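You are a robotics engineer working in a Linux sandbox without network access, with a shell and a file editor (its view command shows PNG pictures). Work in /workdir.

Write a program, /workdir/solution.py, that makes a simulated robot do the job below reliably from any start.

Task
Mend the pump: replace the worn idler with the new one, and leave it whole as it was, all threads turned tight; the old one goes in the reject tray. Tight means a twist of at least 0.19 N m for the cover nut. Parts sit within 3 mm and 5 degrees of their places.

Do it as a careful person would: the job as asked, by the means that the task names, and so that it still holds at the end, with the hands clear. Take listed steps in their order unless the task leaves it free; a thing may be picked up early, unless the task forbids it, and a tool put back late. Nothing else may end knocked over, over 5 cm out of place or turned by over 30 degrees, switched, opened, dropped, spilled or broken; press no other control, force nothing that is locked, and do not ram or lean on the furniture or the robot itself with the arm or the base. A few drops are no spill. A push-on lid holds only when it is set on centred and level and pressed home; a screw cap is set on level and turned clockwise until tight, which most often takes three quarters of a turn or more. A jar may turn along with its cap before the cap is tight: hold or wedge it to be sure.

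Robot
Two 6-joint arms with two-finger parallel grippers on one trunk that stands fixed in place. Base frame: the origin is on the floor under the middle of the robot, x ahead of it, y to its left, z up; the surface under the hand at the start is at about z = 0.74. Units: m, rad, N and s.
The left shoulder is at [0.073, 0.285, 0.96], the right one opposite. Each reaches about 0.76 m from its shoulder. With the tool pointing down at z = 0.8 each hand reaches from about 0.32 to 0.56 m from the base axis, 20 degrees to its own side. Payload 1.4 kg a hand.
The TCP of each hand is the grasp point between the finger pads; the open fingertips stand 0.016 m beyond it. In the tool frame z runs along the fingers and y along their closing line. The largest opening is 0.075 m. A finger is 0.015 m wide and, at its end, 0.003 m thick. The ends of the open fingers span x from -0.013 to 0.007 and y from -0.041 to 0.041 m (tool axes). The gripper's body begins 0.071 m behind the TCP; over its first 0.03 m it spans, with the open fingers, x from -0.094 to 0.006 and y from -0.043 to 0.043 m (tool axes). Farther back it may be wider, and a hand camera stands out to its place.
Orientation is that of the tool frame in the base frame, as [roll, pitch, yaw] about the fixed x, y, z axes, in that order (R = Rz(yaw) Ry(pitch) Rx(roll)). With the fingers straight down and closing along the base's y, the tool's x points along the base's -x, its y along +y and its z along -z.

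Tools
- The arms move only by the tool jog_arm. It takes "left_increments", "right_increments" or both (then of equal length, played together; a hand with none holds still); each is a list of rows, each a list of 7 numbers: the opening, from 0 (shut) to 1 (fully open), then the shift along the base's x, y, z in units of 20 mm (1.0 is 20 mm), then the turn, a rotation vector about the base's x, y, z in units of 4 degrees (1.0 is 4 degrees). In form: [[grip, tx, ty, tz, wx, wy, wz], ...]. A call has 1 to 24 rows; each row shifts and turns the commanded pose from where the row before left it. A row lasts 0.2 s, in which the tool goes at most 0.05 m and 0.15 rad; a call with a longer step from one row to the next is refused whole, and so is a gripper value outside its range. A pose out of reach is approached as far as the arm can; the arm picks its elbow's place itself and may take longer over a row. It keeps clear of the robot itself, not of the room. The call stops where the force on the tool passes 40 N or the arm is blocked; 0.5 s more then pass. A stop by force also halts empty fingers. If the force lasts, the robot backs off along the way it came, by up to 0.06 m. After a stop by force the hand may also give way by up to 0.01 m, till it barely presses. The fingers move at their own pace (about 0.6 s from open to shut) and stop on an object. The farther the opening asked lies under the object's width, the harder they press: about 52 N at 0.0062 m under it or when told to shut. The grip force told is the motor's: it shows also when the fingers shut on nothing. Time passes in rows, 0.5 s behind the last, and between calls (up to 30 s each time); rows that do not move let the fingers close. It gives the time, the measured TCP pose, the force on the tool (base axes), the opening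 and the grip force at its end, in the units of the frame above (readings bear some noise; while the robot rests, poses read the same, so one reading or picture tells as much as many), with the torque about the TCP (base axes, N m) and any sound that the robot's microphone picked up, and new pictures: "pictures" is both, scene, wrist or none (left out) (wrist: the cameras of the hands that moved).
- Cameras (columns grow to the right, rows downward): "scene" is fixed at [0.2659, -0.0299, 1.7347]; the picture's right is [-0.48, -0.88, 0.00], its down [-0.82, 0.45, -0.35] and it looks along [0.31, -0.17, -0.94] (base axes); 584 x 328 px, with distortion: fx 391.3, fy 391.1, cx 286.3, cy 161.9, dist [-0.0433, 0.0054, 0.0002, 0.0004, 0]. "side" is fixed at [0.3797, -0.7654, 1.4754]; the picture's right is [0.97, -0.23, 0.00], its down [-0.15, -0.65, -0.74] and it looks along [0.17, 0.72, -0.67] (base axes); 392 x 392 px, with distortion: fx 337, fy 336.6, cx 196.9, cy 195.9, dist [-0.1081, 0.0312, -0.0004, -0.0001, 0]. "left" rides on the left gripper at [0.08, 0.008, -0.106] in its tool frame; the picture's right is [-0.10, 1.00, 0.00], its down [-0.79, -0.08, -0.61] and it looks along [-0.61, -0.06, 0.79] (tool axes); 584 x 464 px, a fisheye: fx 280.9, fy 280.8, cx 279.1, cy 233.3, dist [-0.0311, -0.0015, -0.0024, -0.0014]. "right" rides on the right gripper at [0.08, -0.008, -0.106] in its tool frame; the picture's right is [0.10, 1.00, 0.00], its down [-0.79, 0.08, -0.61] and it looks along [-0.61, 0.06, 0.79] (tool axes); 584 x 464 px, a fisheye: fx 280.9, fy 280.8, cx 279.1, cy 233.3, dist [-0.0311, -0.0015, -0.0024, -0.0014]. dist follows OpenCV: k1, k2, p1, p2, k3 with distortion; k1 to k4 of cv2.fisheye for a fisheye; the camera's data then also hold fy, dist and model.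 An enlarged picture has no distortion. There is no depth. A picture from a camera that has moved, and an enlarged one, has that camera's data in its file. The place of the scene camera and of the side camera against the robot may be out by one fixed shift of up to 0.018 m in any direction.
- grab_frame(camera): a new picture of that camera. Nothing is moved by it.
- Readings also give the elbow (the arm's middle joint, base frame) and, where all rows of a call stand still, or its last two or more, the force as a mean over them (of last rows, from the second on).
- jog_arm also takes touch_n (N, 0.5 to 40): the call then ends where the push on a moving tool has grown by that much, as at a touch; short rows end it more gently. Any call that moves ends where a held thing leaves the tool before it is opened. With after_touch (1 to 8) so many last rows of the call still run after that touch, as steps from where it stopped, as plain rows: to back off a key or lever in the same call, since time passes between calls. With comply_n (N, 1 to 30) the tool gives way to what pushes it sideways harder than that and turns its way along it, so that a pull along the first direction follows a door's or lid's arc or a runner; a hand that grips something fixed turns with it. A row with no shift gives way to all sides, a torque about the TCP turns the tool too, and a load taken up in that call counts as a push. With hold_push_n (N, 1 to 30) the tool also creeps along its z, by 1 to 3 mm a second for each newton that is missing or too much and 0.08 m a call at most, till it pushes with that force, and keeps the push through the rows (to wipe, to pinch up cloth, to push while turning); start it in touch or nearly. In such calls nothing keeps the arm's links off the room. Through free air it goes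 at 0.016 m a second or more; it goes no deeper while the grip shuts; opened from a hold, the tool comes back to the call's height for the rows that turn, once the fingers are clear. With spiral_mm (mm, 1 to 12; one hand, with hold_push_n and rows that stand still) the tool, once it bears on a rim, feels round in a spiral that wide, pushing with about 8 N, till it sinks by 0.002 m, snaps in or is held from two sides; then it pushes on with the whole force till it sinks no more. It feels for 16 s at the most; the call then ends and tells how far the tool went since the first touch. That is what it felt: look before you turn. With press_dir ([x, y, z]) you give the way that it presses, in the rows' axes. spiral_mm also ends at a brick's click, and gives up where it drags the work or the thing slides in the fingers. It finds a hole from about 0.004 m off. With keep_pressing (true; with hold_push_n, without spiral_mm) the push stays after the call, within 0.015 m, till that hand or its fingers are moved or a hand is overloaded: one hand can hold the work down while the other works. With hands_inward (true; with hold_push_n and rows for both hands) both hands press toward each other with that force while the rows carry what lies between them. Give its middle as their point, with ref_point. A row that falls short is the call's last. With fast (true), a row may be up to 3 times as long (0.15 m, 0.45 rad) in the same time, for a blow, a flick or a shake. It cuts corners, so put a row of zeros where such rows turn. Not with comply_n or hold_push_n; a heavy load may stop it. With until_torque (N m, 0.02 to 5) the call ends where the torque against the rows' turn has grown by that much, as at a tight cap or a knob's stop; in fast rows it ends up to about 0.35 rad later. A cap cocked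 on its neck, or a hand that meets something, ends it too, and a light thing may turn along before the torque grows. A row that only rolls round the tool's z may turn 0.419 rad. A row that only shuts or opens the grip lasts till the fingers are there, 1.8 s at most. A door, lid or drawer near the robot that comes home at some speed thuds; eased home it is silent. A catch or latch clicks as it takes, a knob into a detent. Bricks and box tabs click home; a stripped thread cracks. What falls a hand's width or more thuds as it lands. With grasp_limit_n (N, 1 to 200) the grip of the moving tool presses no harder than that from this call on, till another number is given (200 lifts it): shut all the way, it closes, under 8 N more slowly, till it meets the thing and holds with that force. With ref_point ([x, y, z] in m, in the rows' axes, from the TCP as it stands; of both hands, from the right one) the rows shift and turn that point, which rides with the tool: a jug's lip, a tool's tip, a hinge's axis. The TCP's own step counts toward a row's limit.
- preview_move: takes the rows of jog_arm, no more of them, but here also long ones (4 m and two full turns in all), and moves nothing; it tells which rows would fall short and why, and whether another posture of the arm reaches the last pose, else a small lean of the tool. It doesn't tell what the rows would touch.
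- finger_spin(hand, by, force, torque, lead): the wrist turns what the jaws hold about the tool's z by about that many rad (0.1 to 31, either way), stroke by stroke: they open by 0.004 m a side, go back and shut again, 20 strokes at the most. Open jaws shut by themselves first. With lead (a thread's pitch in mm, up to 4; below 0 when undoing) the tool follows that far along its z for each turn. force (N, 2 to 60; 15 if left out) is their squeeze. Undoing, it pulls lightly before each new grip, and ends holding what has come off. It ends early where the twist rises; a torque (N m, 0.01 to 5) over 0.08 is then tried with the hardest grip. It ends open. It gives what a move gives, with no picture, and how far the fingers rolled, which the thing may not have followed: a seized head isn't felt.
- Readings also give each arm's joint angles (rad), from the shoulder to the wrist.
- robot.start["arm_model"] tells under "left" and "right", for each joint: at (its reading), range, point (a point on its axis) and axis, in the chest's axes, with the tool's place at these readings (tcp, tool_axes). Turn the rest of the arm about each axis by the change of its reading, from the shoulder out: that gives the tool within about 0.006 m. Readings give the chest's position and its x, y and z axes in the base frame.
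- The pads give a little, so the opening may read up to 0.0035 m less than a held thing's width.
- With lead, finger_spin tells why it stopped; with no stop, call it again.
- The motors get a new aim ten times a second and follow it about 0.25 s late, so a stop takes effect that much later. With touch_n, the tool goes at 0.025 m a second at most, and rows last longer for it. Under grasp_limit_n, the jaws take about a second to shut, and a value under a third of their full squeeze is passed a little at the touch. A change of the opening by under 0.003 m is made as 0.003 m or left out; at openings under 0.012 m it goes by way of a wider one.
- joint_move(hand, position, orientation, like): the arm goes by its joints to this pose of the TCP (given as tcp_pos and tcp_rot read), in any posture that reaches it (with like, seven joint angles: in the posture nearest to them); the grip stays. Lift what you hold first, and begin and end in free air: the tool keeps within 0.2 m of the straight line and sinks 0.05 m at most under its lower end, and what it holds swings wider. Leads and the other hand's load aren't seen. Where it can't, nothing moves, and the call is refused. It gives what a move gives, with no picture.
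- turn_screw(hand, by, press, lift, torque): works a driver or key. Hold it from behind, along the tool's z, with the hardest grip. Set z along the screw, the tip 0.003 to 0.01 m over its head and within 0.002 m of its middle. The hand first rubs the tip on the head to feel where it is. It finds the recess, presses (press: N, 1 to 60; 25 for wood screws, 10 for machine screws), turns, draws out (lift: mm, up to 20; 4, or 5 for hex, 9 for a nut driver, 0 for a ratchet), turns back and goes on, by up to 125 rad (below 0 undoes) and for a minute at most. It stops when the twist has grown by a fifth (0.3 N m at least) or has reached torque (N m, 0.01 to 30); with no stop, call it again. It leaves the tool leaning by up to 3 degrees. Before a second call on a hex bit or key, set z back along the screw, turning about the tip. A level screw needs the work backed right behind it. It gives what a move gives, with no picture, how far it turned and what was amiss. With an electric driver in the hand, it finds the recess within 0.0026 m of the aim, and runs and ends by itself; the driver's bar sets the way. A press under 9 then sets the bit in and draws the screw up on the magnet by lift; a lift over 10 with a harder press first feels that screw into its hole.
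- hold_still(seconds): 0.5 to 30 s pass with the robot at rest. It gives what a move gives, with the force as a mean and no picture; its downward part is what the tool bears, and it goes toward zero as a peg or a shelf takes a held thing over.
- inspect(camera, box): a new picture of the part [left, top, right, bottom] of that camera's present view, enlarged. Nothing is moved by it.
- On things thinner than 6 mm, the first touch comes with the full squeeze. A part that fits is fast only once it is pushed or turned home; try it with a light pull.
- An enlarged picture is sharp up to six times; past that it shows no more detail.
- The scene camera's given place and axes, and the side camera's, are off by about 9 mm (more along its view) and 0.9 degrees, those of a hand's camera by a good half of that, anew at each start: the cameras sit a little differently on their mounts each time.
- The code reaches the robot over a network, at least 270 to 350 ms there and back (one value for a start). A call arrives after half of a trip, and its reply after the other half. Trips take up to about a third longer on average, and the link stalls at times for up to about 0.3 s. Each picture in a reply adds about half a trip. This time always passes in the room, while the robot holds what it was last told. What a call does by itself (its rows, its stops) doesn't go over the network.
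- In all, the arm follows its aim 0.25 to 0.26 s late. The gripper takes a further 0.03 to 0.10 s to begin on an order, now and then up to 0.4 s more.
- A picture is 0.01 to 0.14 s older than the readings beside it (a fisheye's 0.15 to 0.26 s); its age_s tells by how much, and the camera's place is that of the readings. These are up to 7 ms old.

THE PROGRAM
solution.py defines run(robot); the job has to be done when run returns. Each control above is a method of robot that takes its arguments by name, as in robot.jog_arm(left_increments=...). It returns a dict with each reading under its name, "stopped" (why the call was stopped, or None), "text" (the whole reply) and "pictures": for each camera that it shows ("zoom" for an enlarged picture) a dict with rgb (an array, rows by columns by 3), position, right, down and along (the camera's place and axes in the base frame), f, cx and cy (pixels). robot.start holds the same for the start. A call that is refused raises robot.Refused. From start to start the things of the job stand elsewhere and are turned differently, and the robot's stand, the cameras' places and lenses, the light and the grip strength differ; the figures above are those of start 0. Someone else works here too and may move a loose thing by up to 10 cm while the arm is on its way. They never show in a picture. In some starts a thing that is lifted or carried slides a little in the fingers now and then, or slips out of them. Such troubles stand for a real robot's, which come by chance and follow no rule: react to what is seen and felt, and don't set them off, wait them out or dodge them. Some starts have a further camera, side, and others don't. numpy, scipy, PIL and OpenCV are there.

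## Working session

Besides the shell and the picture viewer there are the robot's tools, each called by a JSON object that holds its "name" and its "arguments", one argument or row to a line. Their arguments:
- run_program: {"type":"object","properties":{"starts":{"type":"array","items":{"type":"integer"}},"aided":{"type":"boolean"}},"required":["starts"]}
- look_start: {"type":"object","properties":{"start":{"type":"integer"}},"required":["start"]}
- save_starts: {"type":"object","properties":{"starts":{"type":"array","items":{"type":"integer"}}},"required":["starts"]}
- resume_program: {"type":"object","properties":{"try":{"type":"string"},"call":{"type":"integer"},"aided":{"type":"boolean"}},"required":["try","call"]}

Start 0 reads:
time_s: 0.0
left_tcp_pos: [0.2753, 0.0015, 0.9943]
left_tcp_rot: [-3.139, 0.012, 3.131]
left_force: [-1.0, 0.3, -0.7]
left_moment: [-0.02, 0.01, 0.01]
left_gripper_width: 0.0749
left_gripper_force: 0.0
left_joint angles: [0.859, 0.492, 0.0, 1.15, 1.491, 1.578, 0.848]
left_elbow: [0.154, 0.1902, 1.1931]
right_tcp_pos: [0.3203, -0.2309, 0.9943]
right_tcp_rot: [3.133, 0.003, -3.133]
right_force: [-0.3, 0.2, -0.4]
right_moment: [0.0, -0.02, -0.03]
right_gripper_width: 0.0749
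right_gripper_force: 0.0
right_joint angles: [0.22, 0.148, 0.0, 1.609, 1.379, 1.562, 0.211]
right_elbow: [0.1178, -0.287, 1.2213]
chest position: [0.0001, -0.0, 0.9599]
chest axes: [[1.0, -0.0004, 0.0], [0.0004, 1.0, 0.0], [0.0, 0.0, 1.0]]
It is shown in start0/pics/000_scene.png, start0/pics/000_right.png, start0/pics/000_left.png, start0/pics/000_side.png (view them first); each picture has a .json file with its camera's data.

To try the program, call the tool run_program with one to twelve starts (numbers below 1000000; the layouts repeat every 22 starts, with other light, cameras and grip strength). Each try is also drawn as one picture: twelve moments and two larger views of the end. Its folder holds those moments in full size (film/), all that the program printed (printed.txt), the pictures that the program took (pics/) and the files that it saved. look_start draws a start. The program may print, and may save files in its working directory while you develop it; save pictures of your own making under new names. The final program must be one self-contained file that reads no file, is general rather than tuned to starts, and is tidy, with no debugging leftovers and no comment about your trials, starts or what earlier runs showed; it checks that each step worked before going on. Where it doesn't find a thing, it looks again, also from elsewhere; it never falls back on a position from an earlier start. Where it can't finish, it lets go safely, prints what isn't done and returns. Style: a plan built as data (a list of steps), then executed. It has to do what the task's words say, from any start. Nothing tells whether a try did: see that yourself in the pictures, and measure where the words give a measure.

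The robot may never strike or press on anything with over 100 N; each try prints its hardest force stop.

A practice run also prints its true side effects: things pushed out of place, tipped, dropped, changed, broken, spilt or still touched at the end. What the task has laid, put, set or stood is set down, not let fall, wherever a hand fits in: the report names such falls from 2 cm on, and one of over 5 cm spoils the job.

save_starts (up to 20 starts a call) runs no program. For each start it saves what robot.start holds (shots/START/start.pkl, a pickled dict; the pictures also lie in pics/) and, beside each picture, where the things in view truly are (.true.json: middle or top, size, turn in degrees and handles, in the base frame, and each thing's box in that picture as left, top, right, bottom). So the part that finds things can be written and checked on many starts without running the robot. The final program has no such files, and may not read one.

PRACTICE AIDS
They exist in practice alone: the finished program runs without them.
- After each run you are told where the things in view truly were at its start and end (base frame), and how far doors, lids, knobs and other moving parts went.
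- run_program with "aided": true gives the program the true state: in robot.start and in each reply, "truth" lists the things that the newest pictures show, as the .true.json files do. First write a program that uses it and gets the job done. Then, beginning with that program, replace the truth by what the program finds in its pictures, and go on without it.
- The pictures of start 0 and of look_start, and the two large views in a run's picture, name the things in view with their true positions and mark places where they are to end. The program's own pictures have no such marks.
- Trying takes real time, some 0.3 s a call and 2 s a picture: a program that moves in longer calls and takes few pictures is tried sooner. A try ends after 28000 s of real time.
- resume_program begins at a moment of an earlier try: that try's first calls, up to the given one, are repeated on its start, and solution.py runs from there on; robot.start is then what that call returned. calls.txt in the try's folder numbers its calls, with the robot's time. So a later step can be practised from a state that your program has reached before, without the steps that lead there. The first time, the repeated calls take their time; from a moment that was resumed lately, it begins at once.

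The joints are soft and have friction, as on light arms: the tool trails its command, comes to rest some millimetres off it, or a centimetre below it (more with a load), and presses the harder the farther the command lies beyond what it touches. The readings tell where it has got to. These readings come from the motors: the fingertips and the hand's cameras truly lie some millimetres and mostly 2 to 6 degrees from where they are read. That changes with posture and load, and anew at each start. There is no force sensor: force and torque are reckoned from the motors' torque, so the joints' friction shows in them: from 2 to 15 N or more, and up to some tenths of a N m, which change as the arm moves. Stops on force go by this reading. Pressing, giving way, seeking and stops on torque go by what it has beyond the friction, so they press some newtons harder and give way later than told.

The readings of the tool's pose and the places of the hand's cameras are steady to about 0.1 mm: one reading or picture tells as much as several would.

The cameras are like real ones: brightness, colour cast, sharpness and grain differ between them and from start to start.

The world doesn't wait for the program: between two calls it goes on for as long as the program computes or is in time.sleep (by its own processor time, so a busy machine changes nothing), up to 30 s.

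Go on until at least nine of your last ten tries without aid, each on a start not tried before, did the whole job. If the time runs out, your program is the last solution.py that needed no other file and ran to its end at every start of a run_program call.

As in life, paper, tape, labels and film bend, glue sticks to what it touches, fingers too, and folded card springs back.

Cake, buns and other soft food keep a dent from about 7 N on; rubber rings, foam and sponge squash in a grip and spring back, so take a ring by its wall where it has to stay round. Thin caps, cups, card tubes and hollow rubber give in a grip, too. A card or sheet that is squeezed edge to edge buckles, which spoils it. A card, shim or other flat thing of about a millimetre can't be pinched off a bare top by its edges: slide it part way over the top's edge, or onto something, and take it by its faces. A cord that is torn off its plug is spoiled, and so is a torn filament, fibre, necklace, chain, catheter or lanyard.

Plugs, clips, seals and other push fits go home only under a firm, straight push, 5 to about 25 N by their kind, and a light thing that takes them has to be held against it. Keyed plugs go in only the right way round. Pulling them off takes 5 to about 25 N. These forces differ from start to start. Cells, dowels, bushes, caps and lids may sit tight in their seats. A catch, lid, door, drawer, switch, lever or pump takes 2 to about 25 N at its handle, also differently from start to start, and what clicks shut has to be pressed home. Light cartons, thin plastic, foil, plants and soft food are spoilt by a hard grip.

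```bash
cd /workdir; ls -laR . | head -50; cat start0/pics/*.json; nproc; python3 -V
```

```text
.:
total 16
drwxr-xr-x  4 agent agent 4096 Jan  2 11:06 .
drwxr-xr-x 22 root  root  4096 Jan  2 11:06 ..
drwxr-xr-x  2 agent agent 4096 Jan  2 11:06 pics
drwxr-xr-x  3 agent agent 4096 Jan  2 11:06 start0

./pics:
total 8
drwxr-xr-x 2 agent agent 4096 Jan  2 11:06 .
drwxr-xr-x 4 agent agent 4096 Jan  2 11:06 ..

./start0:
total 12
drwxr-xr-x 3 agent agent 4096 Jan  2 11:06 .
drwxr-xr-x 4 agent agent 4096 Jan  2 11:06 ..
drwxr-xr-x 2 agent agent 4096 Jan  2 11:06 pics

./start0/pics:
total 1332
drwxr-xr-x 2 agent agent   4096 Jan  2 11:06 .
drwxr-xr-x 3 agent agent   4096 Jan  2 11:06 ..
-rw-r--r-- 1 agent agent    277 Jan  1  1970 000_left.json
-rw-r--r-- 1 agent agent 374751 Jan  1  1970 000_left.png
-rw-r--r-- 1 agent agent    276 Jan  1  1970 000_right.json
-rw-r--r-- 1 agent agent 398501 Jan  1  1970 000_right.png
-rw-r--r-- 1 agent agent    276 Jan  1  1970 000_scene.json
-rw-r--r-- 1 agent agent 328862 Jan  1  1970 000_scene.png
-rw-r--r-- 1 agent agent    278 Jan  1  1970 000_side.json
-rw-r--r-- 1 agent agent 226435 Jan  1  1970 000_side.png
{"position": [0.1936, 0.0094, 1.099], "right": [0.1089, 0.9941, -0.0005], "down": [0.7782, -0.085, 0.6223], "along": [0.6185, -0.0682, -0.7829], "f": 280.9, "cx": 279.1, "cy": 233.3, "fy": 280.8, "dist": [-0.0311, -0.0015, -0.0024, -0.0014], "model": "fisheye", "age_s": 0.211}{"position": [0.2412, -0.2408, 1.0988], "right": [-0.105, 0.9945, 0.0086], "down": [0.7839, 0.0775, 0.616], "along": [0.6119, 0.0715, -0.7878], "f": 280.9, "cx": 279.1, "cy": 233.3, "fy": 280.8, "dist": [-0.0311, -0.0015, -0.0024, -0.0014], "model": "fisheye", "age_s": 0.163}{"position": [0.2659, -0.0299, 1.7347], "right": [-0.4767, -0.879, 0.0], "down": [-0.8243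, 0.447, -0.3474], "along": [0.3054, -0.1656, -0.9377], "f": 391.3, "cx": 286.3, "cy": 161.9, "fy": 391.1, "dist": [-0.0433, 0.0054, 0.0002, 0.0004, 0], "model": "radial", "age_s": 0.117}{"position": [0.3797, -0.7654, 1.4754], "right": [0.9737, -0.2276, 0.0], "down": [-0.1525, -0.6525, -0.7423], "along": [0.169, 0.7228, -0.6701], "f": 337.0, "cx": 196.9, "cy": 195.9, "fy": 336.6, "dist": [-0.1081, 0.0312, -0.0004, -0.0001, 0], "model": "radial", "age_s": 0.099}2
Python 3.13.15
```

View /workdir/start0/pics/000_scene.png

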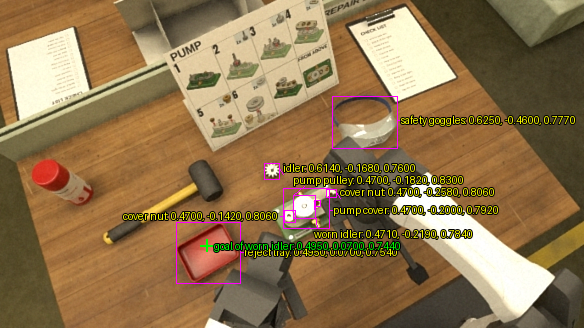

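View /workdir/start0/pics/000_right.png

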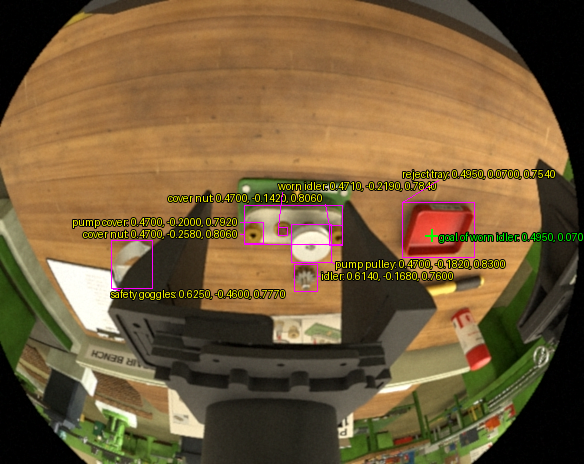

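View /workdir/start0/pics/000_left.png

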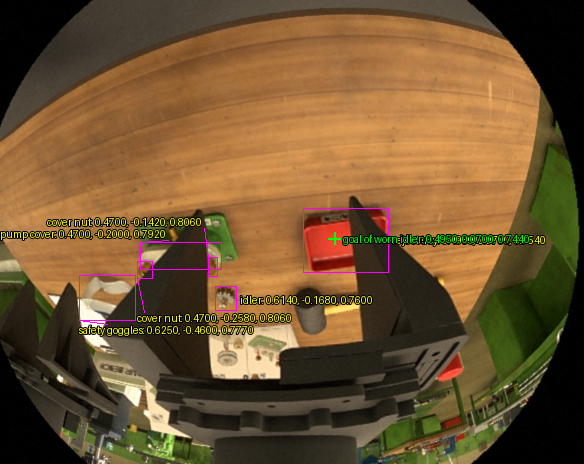

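View /workdir/start0/pics/000_side.png

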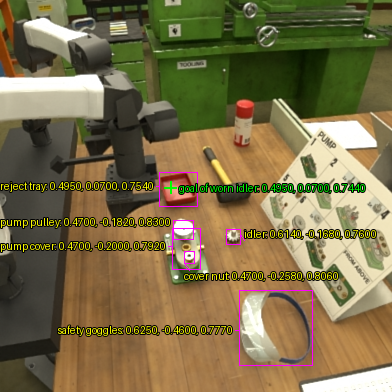

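{"name": "save_starts", "arguments": {
  "starts": [0,1,2,3,4,5,6,7,8,9,10,11,12,13,14,15,16,17,18,19]
}}

```text
shots/0: start.pkl, pics/000_scene.true.json, pics/000_right.true.json, pics/000_left.true.json, pics/000_side.true.json
shots/1: start.pkl, pics/000_scene.true.json, pics/000_right.true.json, pics/000_left.true.json, pics/000_side.true.json
shots/2: start.pkl, pics/000_scene.true.json, pics/000_right.true.json, pics/000_left.true.json, pics/000_side.true.json
shots/3: start.pkl, pics/000_scene.true.json, pics/000_right.true.json, pics/000_left.true.json, pics/000_side.true.json
shots/4: start.pkl, pics/000_scene.true.json, pics/000_right.true.json, pics/000_left.true.json, pics/000_side.true.json
shots/5: start.pkl, pics/000_scene.true.json, pics/000_right.true.json, pics/000_left.true.json, pics/000_side.true.json
shots/6: start.pkl, pics/000_scene.true.json, pics/000_right.true.json, pics/000_left.true.json, pics/000_side.true.json
shots/7: start.pkl, pics/000_scene.true.json, pics/000_right.true.json, pics/000_left.true.json, pics/000_side.true.json
shots/8: start.pkl, pics/000_scene.true.json, pics/000_right.true.json, pics/000_left.true.json, pics/000_side.true.json
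shots/9: start.pkl, pics/000_scene.true.json, pics/000_right.true.json, pics/000_left.true.json, pics/000_side.true.json
shots/10: start.pkl, pics/000_scene.true.json, pics/000_right.true.json, pics/000_left.true.json, pics/000_side.true.json
shots/11: start.pkl, pics/000_scene.true.json, pics/000_right.true.json, pics/000_left.true.json, pics/000_side.true.json
shots/12: start.pkl, pics/000_scene.true.json, pics/000_right.true.json, pics/000_left.true.json, pics/000_side.true.json
shots/13: start.pkl, pics/000_scene.true.json, pics/000_right.true.json, pics/000_left.true.json, pics/000_side.true.json
shots/14: start.pkl, pics/000_scene.true.json, pics/000_right.true.json, pics/000_left.true.json, pics/000_side.true.json
shots/15: start.pkl, pics/000_scene.true.json, pics/000_right.true.json, pics/000_left.true.json, pics/000_side.true.json
shots/16: start.pkl, pics/000_scene.true.json, pics/000_right.true.json, pics/000_left.true.json, pics/000_side.true.json
shots/17: start.pkl, pics/000_scene.true.json, pics/000_right.true.json, pics/000_left.true.json, pics/000_side.true.json
shots/18: start.pkl, pics/000_scene.true.json, pics/000_right.true.json, pics/000_left.true.json, pics/000_side.true.json
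shots/19: start.pkl, pics/000_scene.true.json, pics/000_right.true.json, pics/000_left.true.json, pics/000_side.true.json
```

{"name": "save_starts", "arguments": {
  "starts": [20,21,22,23,24,25]
}}

```text
shots/20: start.pkl, pics/000_scene.true.json, pics/000_right.true.json, pics/000_left.true.json, pics/000_side.true.json
shots/21: start.pkl, pics/000_scene.true.json, pics/000_right.true.json, pics/000_left.true.json, pics/000_side.true.json
shots/22: start.pkl, pics/000_scene.true.json, pics/000_right.true.json, pics/000_left.true.json, pics/000_side.true.json
shots/23: start.pkl, pics/000_scene.true.json, pics/000_right.true.json, pics/000_left.true.json, pics/000_side.true.json
shots/24: start.pkl, pics/000_scene.true.json, pics/000_right.true.json, pics/000_left.true.json, pics/000_side.true.json
shots/25: start.pkl, pics/000_scene.true.json, pics/000_right.true.json, pics/000_left.true.json, pics/000_side.true.json
```

```bash
cd /workdir; cat shots/0/pics/000_scene.true.json; echo; python3 -c "
import pickle
d=pickle.load(open('shots/0/start.pkl','rb'))
for k,v in d.items():
    if k=='pictures':
        for c,p in v.items(): print(c,{kk:(vv if kk!='rgb' else vv.shape) for kk,vv in p.items()})
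    else: print(k,':',v)
"
```

```text
{"time_s": 0.0, "things": [{"name": "idler", "centre": [0.614, -0.168, 0.76], "size": [0.042, 0.042, 0.04], "yaw": -140.0, "tilt": 0, "foot_top_z": [0.74, 0.78], "box": [264, 163, 279, 179]}, {"name": "pump cover", "centre": [0.47, -0.2, 0.792], "size": [0.144, 0.058, 0.021], "yaw": -90.0, "tilt": 0, "foot_top_z": [0.782, 0.803], "box": [283, 188, 329, 228]}, {"name": "pump pulley", "centre": [0.47, -0.182, 0.83], "size": [0.052, 0.052, 0.016], "yaw": -90.0, "tilt": 0, "foot_top_z": [0.822, 0.838], "box": [293, 195, 315, 218]}, {"name": "cover nut", "centre": [0.47, -0.142, 0.806], "size": [0.026, 0.026, 0.021], "yaw": -90.0, "tilt": 0, "foot_top_z": [0.796, 0.817], "box": [284, 210, 295, 222]}, {"name": "cover nut", "centre": [0.47, -0.258, 0.806], "size": [0.026, 0.026, 0.021], "yaw": -90.0, "tilt": 0, "foot_top_z": [0.796, 0.817], "box": [326, 189, 336, 197]}, {"name": "worn idler", "centre": [0.471, -0.219, 0.784], "size": [0.042, 0.039, 0.04], "yaw": 75.0, "tilt": 0, "foot_top_z": [0.764, 0.804], "box": [314, 200, 320, 206]}, {"name": "pump scrap", "top": [0.495, 0.07, 0.744], "size": [0.124, 0.094], "yaw": -87.0}, {"name": "reject tray", "centre": [0.495, 0.07, 0.754], "size": [0.13, 0.1, 0.028], "yaw": -87.0, "tilt": 0, "foot_top_z": [0.74, 0.768], "box": [176, 222, 240, 283]}, {"name": "safety goggles", "centre": [0.625, -0.46, 0.777], "size": [0.164, 0.159, 0.076], "yaw": -102.0, "tilt": 1, "foot_top_z": [0.739, 0.816], "box": [332, 96, 397, 148]}]}
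stopped : None
text : time_s: 0.0
left_tcp_pos: [0.2753, 0.0015, 0.9943]
left_tcp_rot: [-3.139, 0.012, 3.131]
left_force: [-1.0, 0.3, -0.7]
left_moment: [-0.02, 0.01, 0.01]
left_gripper_width: 0.0749
left_gripper_force: 0.0
left_joint angles: [0.859, 0.492, 0.0, 1.15, 1.491, 1.578, 0.848]
left_elbow: [0.154, 0.1902, 1.1931]
right_tcp_pos: [0.3203, -0.2309, 0.9943]
right_tcp_rot: [3.133, 0.003, -3.133]
right_force: [-0.3, 0.2, -0.4]
right_moment: [0.0, -0.02, -0.03]
right_gripper_width: 0.0749
right_gripper_force: 0.0
right_joint angles: [0.22, 0.148, 0.0, 1.609, 1.379, 1.562, 0.211]
right_elbow: [0.1178, -0.287, 1.2213]
chest position: [0.0001, -0.0, 0.9599]
chest axes: [[1.0, -0.0004, 0.0], [0.0004, 1.0, 0.0], [0.0, 0.0, 1.0]]
time_s : 0.0
left_tcp_pos : [0.2753, 0.0015, 0.9943]
left_tcp_rot : [-3.139, 0.012, 3.131]
left_force : [-1.0, 0.3, -0.7]
left_moment : [-0.02, 0.01, 0.01]
left_gripper_width : 0.0749
left_gripper_force : 0.0
left_joint angles : [0.859, 0.492, 0.0, 1.15, 1.491, 1.578, 0.848]
left_elbow : [0.154, 0.1902, 1.1931]
right_tcp_pos : [0.3203, -0.2309, 0.9943]
right_tcp_rot : [3.133, 0.003, -3.133]
right_force : [-0.3, 0.2, -0.4]
right_moment : [0.0, -0.02, -0.03]
right_gripper_width : 0.0749
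right_gripper_force : 0.0
right_joint angles : [0.22, 0.148, 0.0, 1.609, 1.379, 1.562, 0.211]
right_elbow : [0.1178, -0.287, 1.2213]
chest position : [0.0001, -0.0, 0.9599]
chest axes : [[1.0, -0.0004, 0.0], [0.0004, 1.0, 0.0], [0.0, 0.0, 1.0]]
scene {'position': array([ 0.2659, -0.0299,  1.7347]), 'right': array([-0.4767, -0.879 ,  0.    ]), 'down': array([-0.8243,  0.447 , -0.3474]), 'along': array([ 0.3054, -0.1656, -0.9377]), 'f': 391.3, 'cx': 286.3, 'cy': 161.9, 'fy': 391.1, 'dist': array([-0.0433,  0.0054,  0.0002,  0.0004,  0.    ]), 'model': 'radial', 'age_s': 0.117, 'rgb': (328, 584, 3)}
right {'position': array([ 0.2412, -0.2408,  1.0988]), 'right': array([-0.105 ,  0.9945,  0.0086]), 'down': array([0.7839, 0.0775, 0.616 ]), 'along': array([ 0.6119,  0.0715, -0.7878]), 'f': 280.9, 'cx': 279.1, 'cy': 233.3, 'fy': 280.8, 'dist': array([-0.0311, -0.0015, -0.0024, -0.0014]), 'model': 'fisheye', 'age_s': 0.163, 'rgb': (464, 584, 3)}
left {'position': array([0.1936, 0.0094, 1.099 ]), 'right': array([ 1.089e-01,  9.941e-01, -5.000e-04]), 'down': array([ 0.7782, -0.085 ,  0.6223]), 'along': array([ 0.6185, -0.0682, -0.7829]), 'f': 280.9, 'cx': 279.1, 'cy': 233.3, 'fy': 280.8, 'dist': array([-0.0311, -0.0015, -0.0024, -0.0014]), 'model': 'fisheye', 'age_s': 0.211, 'rgb': (464, 584, 3)}
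side {'position': array([ 0.3797, -0.7654,  1.4754]), 'right': array([ 0.9737, -0.2276,  0.    ]), 'down': array([-0.1525, -0.6525, -0.7423]), 'along': array([ 0.169 ,  0.7228, -0.6701]), 'f': 337.0, 'cx': 196.9, 'cy': 195.9, 'fy': 336.6, 'dist': array([-1.081e-01,  3.120e-02, -4.000e-04, -1.000e-04,  0.000e+00]), 'model': 'radial', 'age_s': 0.099, 'rgb': (392, 392, 3)}
arm_model : {'left': {'at': [0.85957, 0.49183, 0.00017, 1.14965, 1.49086, 1.57848, 0.84893], 'range': [[-2.58309, 3.01942], [-1.53589, 2.05949], [0.0, 0.0], [0.03491, 3.05433], [-1.53589, 1.53589], [0.03491, 3.10669], [-2.05949, 2.05949]], 'point': [[0.06, 0.3, -0.0409], [0.073, 0.2848, 0.0], [0.073, 0.2848, 0.0], [0.1544, 0.1904, 0.2327], [0.3167, 0.002, 0.2753], [0.343, -0.0284, 0.2016], [0.3176, 0.0015, 0.166]], 'axis': [[0.0, 0.0, -1.0], [0.7576, 0.6528, 0.0], [0.0, 0.0, 0.0], [0.7576, 0.6528, 0.0], [0.7576, 0.6528, 0.0], [0.6527, -0.7575, 0.0092], [-0.0119, 0.002, 0.9999]], 'slides': [False, False, False, False, False, False, False], 'tcp': [0.2751, 0.0017, 0.0345], 'tool_axes': [[-0.9999, 0.0107, -0.0119], [0.0107, 0.9999, -0.0018], [0.0119, -0.002, -0.9999]]}, 'right': {'at': [0.22026, 0.14888, 0.0, 1.60884, 1.37881, 1.56277, 0.21188], 'range': [[-2.58309, 3.01942], [-1.53589, 2.05949], [0.0, 0.0], [0.03491, 3.05433], [-1.53589, 1.53589], [0.03491, 3.10669], [-2.05949, 2.05949]], 'point': [[0.06, -0.3, -0.0409], [0.0795, -0.2956, 0.0], [0.0795, -0.2956, 0.0], [0.1177, -0.287, 0.2611], [0.3635, -0.232, 0.2745], [0.4024, -0.2233, 0.2007], [0.364, -0.2316, 0.1652]], 'axis': [[0.0, 0.0, 1.0], [-0.2186, 0.9758, 0.0], [0.0, 0.0, 0.0], [-0.2186, 0.9758, 0.0], [-0.2186, 0.9758, 0.0], [-0.9758, -0.2186, -0.005], [0.0031, 0.0089, -1.0]], 'slides': [False, False, False, False, False, False, False], 'tcp': [0.3204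, -0.2308, 0.0341], 'tool_axes': [[-1.0, -0.0085, -0.0032], [-0.0085, 0.9999, 0.0089], [0.0031, 0.0089, -1.0]]}}
```

```bash
cd /workdir; python3 -c "
import json,glob,pickle
for s in range(26):
    T={}
    for f in glob.glob(f'shots/{s}/pics/*.true.json'):
        j=json.load(open(f))
        for t in (j if isinstance(j,list) else j.get('things',j)):
            T[json.dumps({k:v for k,v in t.items() if k!='box'})]=1
    d=pickle.load(open(f'shots/{s}/start.pkl','rb'))
    print(s,list(d['pictures']), d['left_tcp_pos'], d['right_tcp_pos'], d['chest position'])
    if s<3:
        for k in T: print('   ',k)
"
```

```text
0 ['scene', 'right', 'left', 'side'] [0.2753, 0.0015, 0.9943] [0.3203, -0.2309, 0.9943] [0.0001, -0.0, 0.9599]
    {"name": "idler", "centre": [0.614, -0.168, 0.76], "size": [0.042, 0.042, 0.04], "yaw": -140.0, "tilt": 0, "foot_top_z": [0.74, 0.78]}
    {"name": "pump cover", "centre": [0.47, -0.2, 0.792], "size": [0.144, 0.058, 0.021], "yaw": -90.0, "tilt": 0, "foot_top_z": [0.782, 0.803]}
    {"name": "pump pulley", "centre": [0.47, -0.182, 0.83], "size": [0.052, 0.052, 0.016], "yaw": -90.0, "tilt": 0, "foot_top_z": [0.822, 0.838]}
    {"name": "cover nut", "centre": [0.47, -0.142, 0.806], "size": [0.026, 0.026, 0.021], "yaw": -90.0, "tilt": 0, "foot_top_z": [0.796, 0.817]}
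    {"name": "cover nut", "centre": [0.47, -0.258, 0.806], "size": [0.026, 0.026, 0.021], "yaw": -90.0, "tilt": 0, "foot_top_z": [0.796, 0.817]}
    {"name": "worn idler", "centre": [0.471, -0.219, 0.784], "size": [0.042, 0.039, 0.04], "yaw": 75.0, "tilt": 0, "foot_top_z": [0.764, 0.804]}
    {"name": "pump scrap", "top": [0.495, 0.07, 0.744], "size": [0.124, 0.094], "yaw": -87.0}
    {"name": "reject tray", "centre": [0.495, 0.07, 0.754], "size": [0.13, 0.1, 0.028], "yaw": -87.0, "tilt": 0, "foot_top_z": [0.74, 0.768]}
    {"name": "safety goggles", "centre": [0.625, -0.46, 0.777], "size": [0.164, 0.159, 0.076], "yaw": -102.0, "tilt": 1, "foot_top_z": [0.739, 0.816]}
1 ['scene', 'right', 'left', 'side'] [0.2611, 0.0782, 0.9946] [0.2919, -0.1617, 0.994] [-0.0001, -0.0002, 0.9599]
    {"name": "idler", "centre": [0.379, -0.291, 0.76], "size": [0.042, 0.042, 0.04], "yaw": -85.0, "tilt": 0, "foot_top_z": [0.74, 0.78]}
    {"name": "pump cover", "centre": [0.47, -0.1, 0.792], "size": [0.144, 0.058, 0.021], "yaw": -90.0, "tilt": 0, "foot_top_z": [0.782, 0.803]}
    {"name": "pump pulley", "centre": [0.47, -0.082, 0.83], "size": [0.052, 0.052, 0.016], "yaw": -90.0, "tilt": 0, "foot_top_z": [0.822, 0.838]}
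    {"name": "cover nut", "centre": [0.47, -0.042, 0.806], "size": [0.026, 0.026, 0.021], "yaw": -90.0, "tilt": 0, "foot_top_z": [0.796, 0.817]}
    {"name": "cover nut", "centre": [0.47, -0.158, 0.806], "size": [0.026, 0.026, 0.021], "yaw": -90.0, "tilt": 0, "foot_top_z": [0.796, 0.817]}
    {"name": "worn idler", "centre": [0.471, -0.119, 0.784], "size": [0.042, 0.039, 0.04], "yaw": 75.0, "tilt": 0, "foot_top_z": [0.764, 0.804]}
    {"name": "pump scrap", "top": [0.495, 0.17, 0.744], "size": [0.124, 0.094], "yaw": -87.0}
    {"name": "reject tray", "centre": [0.495, 0.17, 0.754], "size": [0.13, 0.1, 0.028], "yaw": -87.0, "tilt": 0, "foot_top_z": [0.74, 0.768]}
    {"name": "safety goggles", "centre": [0.625, -0.36, 0.777], "size": [0.164, 0.159, 0.076], "yaw": -102.0, "tilt": 1, "foot_top_z": [0.739, 0.816]}
2 ['scene', 'right', 'left', 'side'] [0.2588, 0.0866, 0.9945] [0.2428, -0.4775, 1.0238] [-0.0001, 0.0002, 0.9601]
    {"name": "driving gear", "centre": [0.47, -0.082, 0.801], "size": [0.042, 0.042, 0.075], "yaw": -90.0, "tilt": 0, "foot_top_z": [0.764, 0.839]}
    {"name": "idler", "centre": [0.385, -0.055, 0.76], "size": [0.042, 0.042, 0.04], "yaw": -116.0, "tilt": 0, "foot_top_z": [0.74, 0.78]}
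    {"name": "pump cover", "centre": [0.47, -0.1, 0.792], "size": [0.144, 0.058, 0.021], "yaw": -90.0, "tilt": 0, "foot_top_z": [0.782, 0.803]}
    {"name": "pump pulley", "centre": [0.47, -0.082, 0.83], "size": [0.052, 0.052, 0.016], "yaw": -90.0, "tilt": 0, "foot_top_z": [0.822, 0.838]}
    {"name": "cover nut", "centre": [0.47, -0.042, 0.806], "size": [0.026, 0.026, 0.021], "yaw": -90.0, "tilt": 0, "foot_top_z": [0.796, 0.817]}
    {"name": "cover nut", "centre": [0.47, -0.158, 0.806], "size": [0.026, 0.026, 0.021], "yaw": -90.0, "tilt": 0, "foot_top_z": [0.796, 0.817]}
    {"name": "worn idler", "centre": [0.471, -0.119, 0.784], "size": [0.042, 0.039, 0.04], "yaw": 75.0, "tilt": 0, "foot_top_z": [0.764, 0.804]}
    {"name": "pump scrap", "top": [0.495, 0.17, 0.744], "size": [0.124, 0.094], "yaw": -87.0}
    {"name": "reject tray", "centre": [0.495, 0.17, 0.754], "size": [0.13, 0.1, 0.028], "yaw": -87.0, "tilt": 0, "foot_top_z": [0.74, 0.768]}
    {"name": "safety goggles", "centre": [0.625, -0.36, 0.777], "size": [0.164, 0.159, 0.076], "yaw": -102.0, "tilt": 1, "foot_top_z": [0.739, 0.816]}
3 ['scene', 'right', 'left', 'side'] [0.2741, 0.0123, 0.9944] [0.297, -0.2607, 0.9937] [0.0, 0.0, 0.96]
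4 ['scene', 'right', 'left', 'side'] [0.2543, 0.1061, 1.0285] [0.2936, -0.16, 0.9941] [-0.0, 0.0001, 0.9601]
5 ['scene', 'right', 'left', 'side'] [0.2704, 0.0458, 0.9943] [0.3252, -0.2237, 0.994] [0.0001, -0.0001, 0.9601]
6 ['scene', 'right', 'left', 'side'] [0.2722, -0.0167, 0.9955] [0.3364, -0.2885, 0.994] [0.0001, -0.0, 0.9602]
7 ['scene', 'right', 'left', 'side'] [0.2686, 0.057, 0.9945] [0.288, -0.1694, 0.9939] [0.0002, 0.0001, 0.96]
8 ['scene', 'right', 'left', 'side'] [0.2728, -0.0119, 0.9949] [0.2973, -0.2601, 0.9938] [0.0, -0.0001, 0.9599]
9 ['scene', 'right', 'left', 'side'] [0.2607, 0.0798, 0.9944] [0.3173, -0.2353, 0.994] [0.0, -0.0, 0.96]
10 ['scene', 'right', 'left', 'side'] [0.2726, 0.0359, 0.9941] [0.2653, -0.2927, 0.9938] [0.0, 0.0, 0.96]
11 ['scene', 'right', 'left', 'side'] [0.2743, 0.0116, 0.9942] [0.3512, -0.2529, 0.9943] [0.0001, -0.0001, 0.9599]
12 ['scene', 'right', 'left', 'side'] [0.2749, 0.0106, 0.994] [0.334, -0.2662, 0.9942] [-0.0001, 0.0001, 0.9601]
13 ['scene', 'right', 'left', 'side'] [0.2715, 0.0444, 0.9942] [0.3178, -0.2358, 0.9941] [-0.0, 0.0, 0.9601]
14 ['scene', 'right', 'left', 'side'] [0.2701, 0.0485, 0.994] [0.3265, -0.222, 0.994] [-0.0, -0.0001, 0.96]
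15 ['scene', 'right', 'left', 'side'] [0.2728, 0.0041, 0.9952] [0.3248, -0.2247, 0.9942] [-0.0, -0.0002, 0.9601]
16 ['scene', 'right', 'left', 'side'] [0.2735, 0.0094, 0.9949] [0.3122, -0.2951, 0.9941] [-0.0001, 0.0001, 0.9598]
17 ['scene', 'right', 'left', 'side'] [0.2725, 0.0022, 0.9951] [0.3076, -0.3129, 0.9938] [-0.0, -0.0, 0.9599]
18 ['scene', 'right', 'left', 'side'] [0.2722, 0.0338, 0.9942] [0.276, -0.1885, 1.033] [0.0, 0.0, 0.9601]
19 ['scene', 'right', 'left', 'side'] [0.2735, 0.0163, 0.9947] [0.3255, -0.2243, 0.9939] [-0.0001, -0.0, 0.9601]
20 ['scene', 'right', 'left', 'side'] [0.2673, 0.0613, 0.9941] [0.3226, -0.2278, 0.9943] [-0.0, -0.0, 0.9599]
21 ['scene', 'right', 'left', 'side'] [0.2733, -0.0209, 0.9937] [0.3014, -0.2552, 0.994] [-0.0001, -0.0001, 0.96]
22 ['scene', 'right', 'left', 'side'] [0.2714, 0.0437, 0.9943] [0.2943, -0.2637, 0.9938] [0.0001, -0.0002, 0.96]
23 ['scene', 'right', 'left', 'side'] [0.2595, 0.0901, 0.9943] [0.2938, -0.1604, 0.9943] [-0.0001, 0.0003, 0.9599]
24 ['scene', 'right', 'left', 'side'] [0.3133, 0.1205, 0.9939] [0.2929, -0.1616, 0.9939] [-0.0001, 0.0, 0.9599]
25 ['scene', 'right', 'left', 'side'] [0.2721, 0.0016, 0.995] [0.2972, -0.3184, 0.9937] [-0.0, 0.0001, 0.9601]
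```

```bash
cd /workdir; mkdir -p dev; cat > dev/lay.py <<'E'
import json,glob,pickle
for s in range(26):
    T={}
    for f in glob.glob(f'shots/{s}/pics/*.true.json'):
        j=json.load(open(f))
        for t in j['things']:
            T[(t['name'],tuple(t.get('centre',t.get('top'))))]=t
    d=pickle.load(open(f'shots/{s}/start.pkl','rb'))
    print(s, d['pictures']['scene']['position'], d['pictures']['side']['position'] if 'side' in d['pictures'] else None)
    print('    '+' | '.join(f"{k[0]} {k[1]} {t['yaw']:.0f}" for k,t in sorted(T.items()) if k[0] not in ('pump scrap','driving gear')))
E
python3 dev/lay.py
python3 -c "
from PIL import Image
W=Image.new('RGB',(584*3,328*4))
for i in range(12):
    W.paste(Image.open(f'shots/{i}/pics/000_scene.png'),(584*(i%3),328*(i//3)))
W.save('dev/m1.png')
W=Image.new('RGB',(584*3,328*4))
for i in range(12):
    W.paste(Image.open(f'shots/{i+12}/pics/000_scene.png'),(584*(i%3),328*(i//3)))
W.save('dev/m2.png')
"
```

```text
0 [ 0.2659 -0.0299  1.7347] [ 0.3797 -0.7654  1.4754]
    cover nut (0.47, -0.258, 0.806) -90 | cover nut (0.47, -0.142, 0.806) -90 | idler (0.614, -0.168, 0.76) -140 | pump cover (0.47, -0.2, 0.792) -90 | pump pulley (0.47, -0.182, 0.83) -90 | reject tray (0.495, 0.07, 0.754) -87 | safety goggles (0.625, -0.46, 0.777) -102 | worn idler (0.471, -0.219, 0.784) 75
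1 [ 0.3664 -0.2788  1.6648] [0.3276 0.4403 1.5241]
    cover nut (0.47, -0.158, 0.806) -90 | cover nut (0.47, -0.042, 0.806) -90 | idler (0.379, -0.291, 0.76) -85 | pump cover (0.47, -0.1, 0.792) -90 | pump pulley (0.47, -0.082, 0.83) -90 | reject tray (0.495, 0.17, 0.754) -87 | safety goggles (0.625, -0.36, 0.777) -102 | worn idler (0.471, -0.119, 0.784) 75
2 [ 0.2929 -0.2363  1.7641] [ 1.0622 -0.5938  1.3623]
    cover nut (0.47, -0.158, 0.806) -90 | cover nut (0.47, -0.042, 0.806) -90 | idler (0.385, -0.055, 0.76) -116 | pump cover (0.47, -0.1, 0.792) -90 | pump pulley (0.47, -0.082, 0.83) -90 | reject tray (0.495, 0.17, 0.754) -87 | safety goggles (0.625, -0.36, 0.777) -102 | worn idler (0.471, -0.119, 0.784) 75
3 [ 0.3427 -0.1493  1.7486] [ 0.1697 -0.81    1.3638]
    cover nut (0.52, -0.308, 0.806) -90 | cover nut (0.52, -0.192, 0.806) -90 | idler (0.439, -0.271, 0.76) 76 | pump cover (0.52, -0.25, 0.792) -90 | pump pulley (0.52, -0.232, 0.83) -90 | reject tray (0.545, 0.02, 0.754) -87 | worn idler (0.521, -0.269, 0.784) 75
4 [ 0.4901 -0.2087  2.0754] [0.3979 0.463  1.5203]
    cover nut (0.47, -0.158, 0.806) -90 | cover nut (0.47, -0.042, 0.806) -90 | idler (0.368, -0.348, 0.76) -43 | pump cover (0.47, -0.1, 0.792) -90 | pump pulley (0.47, -0.082, 0.83) -90 | reject tray (0.495, 0.17, 0.754) -87 | safety goggles (0.625, -0.36, 0.777) -102 | worn idler (0.471, -0.119, 0.784) 75
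5 [ 0.3872 -0.2945  1.6699] [-0.0207 -0.8751  1.5456]
    cover nut (0.52, -0.258, 0.806) -90 | cover nut (0.52, -0.142, 0.806) -90 | idler (0.45, -0.338, 0.76) -104 | pump cover (0.52, -0.2, 0.792) -90 | pump pulley (0.52, -0.182, 0.83) -90 | reject tray (0.545, 0.07, 0.754) -87 | worn idler (0.521, -0.219, 0.784) 75
6 [ 0.3118 -0.0288  1.7312] [ 0.0228 -1.0867  1.54  ]
    cover nut (0.47, -0.308, 0.806) -90 | cover nut (0.47, -0.192, 0.806) -90 | idler (0.579, -0.344, 0.76) 12 | pump cover (0.47, -0.25, 0.792) -90 | pump pulley (0.47, -0.232, 0.83) -90 | reject tray (0.495, 0.02, 0.754) -87 | rubber mallet (0.655, 0.08, 0.769) -86 | safety goggles (0.625, -0.51, 0.777) -102 | worn idler (0.471, -0.269, 0.784) 75
7 [ 0.4437 -0.0593  1.741 ] [ 0.1787 -0.8397  1.6705]
    cover nut (0.47, -0.158, 0.806) -90 | cover nut (0.47, -0.042, 0.806) -90 | idler (0.571, -0.153, 0.76) 26 | pump cover (0.47, -0.1, 0.792) -90 | pump pulley (0.47, -0.082, 0.83) -90 | reject tray (0.495, 0.17, 0.754) -87 | safety goggles (0.625, -0.36, 0.777) -102 | worn idler (0.471, -0.119, 0.784) 75
8 [0.3566 0.0505 1.6942] [-0.0357 -0.7029  1.3323]
    cover nut (0.47, -0.258, 0.806) -90 | cover nut (0.47, -0.142, 0.806) -90 | idler (0.369, -0.392, 0.76) 47 | pump cover (0.47, -0.2, 0.792) -90 | pump pulley (0.47, -0.182, 0.83) -90 | reject tray (0.421, -0.062, 0.754) -153 | safety goggles (0.625, -0.46, 0.777) -102 | worn idler (0.471, -0.219, 0.784) 75
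9 [ 0.3682 -0.0876  1.7503] [ 0.3619 -0.7018  1.4623]
    cover nut (0.52, -0.208, 0.806) -90 | cover nut (0.52, -0.092, 0.806) -90 | idler (0.448, -0.247, 0.76) 20 | pump cover (0.52, -0.15, 0.792) -90 | pump pulley (0.52, -0.132, 0.83) -90 | reject tray (0.545, 0.12, 0.754) -87 | safety goggles (0.675, -0.41, 0.777) -102 | worn idler (0.521, -0.169, 0.784) 75
10 [ 0.3727 -0.0507  1.7323] [ 0.3162 -0.6511  1.563 ]
    cover nut (0.47, -0.258, 0.806) -90 | cover nut (0.47, -0.142, 0.806) -90 | idler (0.598, -0.296, 0.76) -17 | pump cover (0.47, -0.2, 0.792) -90 | pump pulley (0.47, -0.182, 0.83) -90 | reject tray (0.418, -0.061, 0.754) -149 | safety goggles (0.625, -0.46, 0.777) -102 | worn idler (0.471, -0.218, 0.784) 75
11 [ 0.5357 -0.3967  1.6779] [0.1697 0.7838 1.502 ]
    cover nut (0.47, -0.258, 0.806) -90 | cover nut (0.47, -0.142, 0.806) -90 | idler (0.47, -0.4, 0.76) 87 | pump cover (0.47, -0.2, 0.792) -90 | pump pulley (0.47, -0.182, 0.83) -90 | reject tray (0.495, 0.07, 0.754) -87 | safety goggles (0.625, -0.46, 0.777) -102 | worn idler (0.471, -0.219, 0.784) 75
12 [ 0.3954 -0.0093  1.7096] [ 0.4491 -0.6483  1.5389]
    cover nut (0.52, -0.258, 0.806) -90 | cover nut (0.52, -0.142, 0.806) -90 | idler (0.511, -0.377, 0.76) 40 | pump cover (0.52, -0.2, 0.792) -90 | pump pulley (0.52, -0.182, 0.83) -90 | reject tray (0.545, 0.07, 0.754) -87 | safety goggles (0.675, -0.46, 0.777) -102 | worn idler (0.521, -0.219, 0.784) 75
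13 [ 0.1129 -0.0975  1.9938] [0.2249 0.8328 1.5895]
    cover nut (0.52, -0.208, 0.806) -90 | cover nut (0.52, -0.092, 0.806) -90 | idler (0.368, -0.258, 0.76) -89 | pump cover (0.52, -0.15, 0.792) -90 | pump pulley (0.52, -0.132, 0.83) -90 | reject tray (0.545, 0.12, 0.754) -87 | safety goggles (0.675, -0.41, 0.777) -102 | worn idler (0.521, -0.169, 0.784) 75
14 [0.1135 0.0253 2.0253] [ 0.2926 -0.6247  1.4965]
    cover nut (0.52, -0.208, 0.806) -90 | cover nut (0.52, -0.092, 0.806) -90 | idler (0.443, -0.12, 0.76) -45 | pump cover (0.52, -0.15, 0.792) -90 | pump pulley (0.52, -0.132, 0.83) -90 | reject tray (0.545, 0.12, 0.754) -87 | safety goggles (0.675, -0.41, 0.777) -102 | worn idler (0.521, -0.169, 0.784) 75
15 [0.3166 0.008  1.6791] [0.1831 0.716  1.6612]
    cover nut (0.47, -0.258, 0.806) -90 | cover nut (0.47, -0.142, 0.806) -90 | idler (0.442, -0.043, 0.76) -131 | pump cover (0.47, -0.2, 0.792) -90 | pump pulley (0.47, -0.182, 0.83) -90 | reject tray (0.495, 0.07, 0.754) -87 | safety goggles (0.625, -0.46, 0.777) -102 | worn idler (0.471, -0.219, 0.784) 75
16 [0.3318 0.0959 1.7226] [ 1.0851 -0.5278  1.3846]
    cover nut (0.47, -0.258, 0.806) -90 | cover nut (0.47, -0.142, 0.806) -90 | idler (0.436, -0.321, 0.76) 103 | pump cover (0.47, -0.2, 0.792) -90 | pump pulley (0.47, -0.182, 0.83) -90 | reject tray (0.495, 0.07, 0.754) -87 | safety goggles (0.625, -0.46, 0.777) -102 | worn idler (0.471, -0.219, 0.784) 75
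17 [ 0.3694 -0.1785  1.7284] [ 0.3531 -0.7215  1.5164]
    cover nut (0.47, -0.258, 0.806) -90 | cover nut (0.47, -0.142, 0.806) -90 | idler (0.357, -0.205, 0.76) -94 | pump cover (0.47, -0.2, 0.792) -90 | pump pulley (0.47, -0.182, 0.83) -90 | reject tray (0.458, -0.06, 0.754) -173 | rubber mallet (0.655, 0.13, 0.769) -86 | safety goggles (0.625, -0.46, 0.777) -102 | worn idler (0.471, -0.219, 0.784) 75
18 [ 0.3479 -0.0282  1.7378] [ 0.0277 -0.8575  1.6435]
    cover nut (0.47, -0.208, 0.806) -90 | cover nut (0.47, -0.092, 0.806) -90 | idler (0.368, -0.266, 0.76) -170 | pump cover (0.47, -0.15, 0.792) -90 | pump pulley (0.47, -0.132, 0.83) -90 | reject tray (0.495, 0.12, 0.754) -87 | rubber mallet (0.655, 0.18, 0.769) -86
19 [0.2783 0.0365 1.7362] [ 0.2978 -0.7548  1.503 ]
    cover nut (0.47, -0.258, 0.806) -90 | cover nut (0.47, -0.142, 0.806) -90 | idler (0.334, -0.199, 0.76) -78 | pump cover (0.47, -0.2, 0.792) -90 | pump pulley (0.47, -0.182, 0.83) -90 | reject tray (0.495, 0.07, 0.754) -87 | safety goggles (0.625, -0.46, 0.777) -102 | worn idler (0.471, -0.219, 0.784) 75
20 [ 0.3276 -0.0989  1.7203] [ 0.1447 -0.8648  1.6756]
    cover nut (0.52, -0.208, 0.806) -90 | cover nut (0.52, -0.092, 0.806) -90 | idler (0.605, -0.212, 0.76) 38 | pump cover (0.52, -0.15, 0.792) -90 | pump pulley (0.52, -0.132, 0.83) -90 | reject tray (0.545, 0.12, 0.754) -87 | safety goggles (0.675, -0.41, 0.777) -102 | worn idler (0.521, -0.169, 0.784) 75
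21 [ 0.3548 -0.434   1.6903] [0.2002 0.8158 1.4898]
    cover nut (0.47, -0.308, 0.806) -90 | cover nut (0.47, -0.192, 0.806) -90 | idler (0.33, -0.304, 0.76) -177 | pump cover (0.47, -0.25, 0.792) -90 | pump pulley (0.47, -0.232, 0.83) -90 | reject tray (0.495, 0.02, 0.754) -87 | safety goggles (0.625, -0.51, 0.777) -102 | worn idler (0.471, -0.269, 0.784) 75
22 [ 0.2629 -0.1432  1.741 ] [ 0.2404 -0.7786  1.9017]
    cover nut (0.47, -0.258, 0.806) -90 | cover nut (0.47, -0.142, 0.806) -90 | idler (0.614, -0.168, 0.76) -140 | pump cover (0.47, -0.2, 0.792) -90 | pump pulley (0.47, -0.182, 0.83) -90 | reject tray (0.495, 0.07, 0.754) -87 | safety goggles (0.625, -0.46, 0.777) -102 | worn idler (0.471, -0.219, 0.784) 75
23 [ 0.3709 -0.1702  1.6927] [ 0.3446 -0.672   1.3614]
    cover nut (0.47, -0.158, 0.806) -90 | cover nut (0.47, -0.042, 0.806) -90 | idler (0.379, -0.291, 0.76) -85 | pump cover (0.47, -0.1, 0.792) -90 | pump pulley (0.47, -0.082, 0.83) -90 | reject tray (0.495, 0.17, 0.754) -87 | safety goggles (0.625, -0.36, 0.777) -102 | worn idler (0.471, -0.119, 0.784) 75
24 [0.3479 0.0404 1.737 ] [ 0.3557 -0.5657  1.5317]
    cover nut (0.47, -0.158, 0.806) -90 | cover nut (0.47, -0.042, 0.806) -90 | idler (0.385, -0.055, 0.76) -116 | pump cover (0.47, -0.1, 0.792) -90 | pump pulley (0.47, -0.082, 0.83) -90 | reject tray (0.495, 0.17, 0.754) -87 | rubber mallet (0.655, 0.23, 0.769) -86 | safety goggles (0.625, -0.36, 0.777) -102 | worn idler (0.471, -0.119, 0.784) 75
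25 [ 0.2263 -0.0918  1.7083] [0.1471 0.7398 1.5597]
    cover nut (0.52, -0.308, 0.806) -90 | cover nut (0.52, -0.192, 0.806) -90 | idler (0.439, -0.271, 0.76) 76 | pump cover (0.52, -0.25, 0.792) -90 | pump pulley (0.52, -0.232, 0.83) -90 | reject tray (0.545, 0.02, 0.754) -87 | safety goggles (0.675, -0.51, 0.777) -102 | worn idler (0.521, -0.269, 0.784) 75
```

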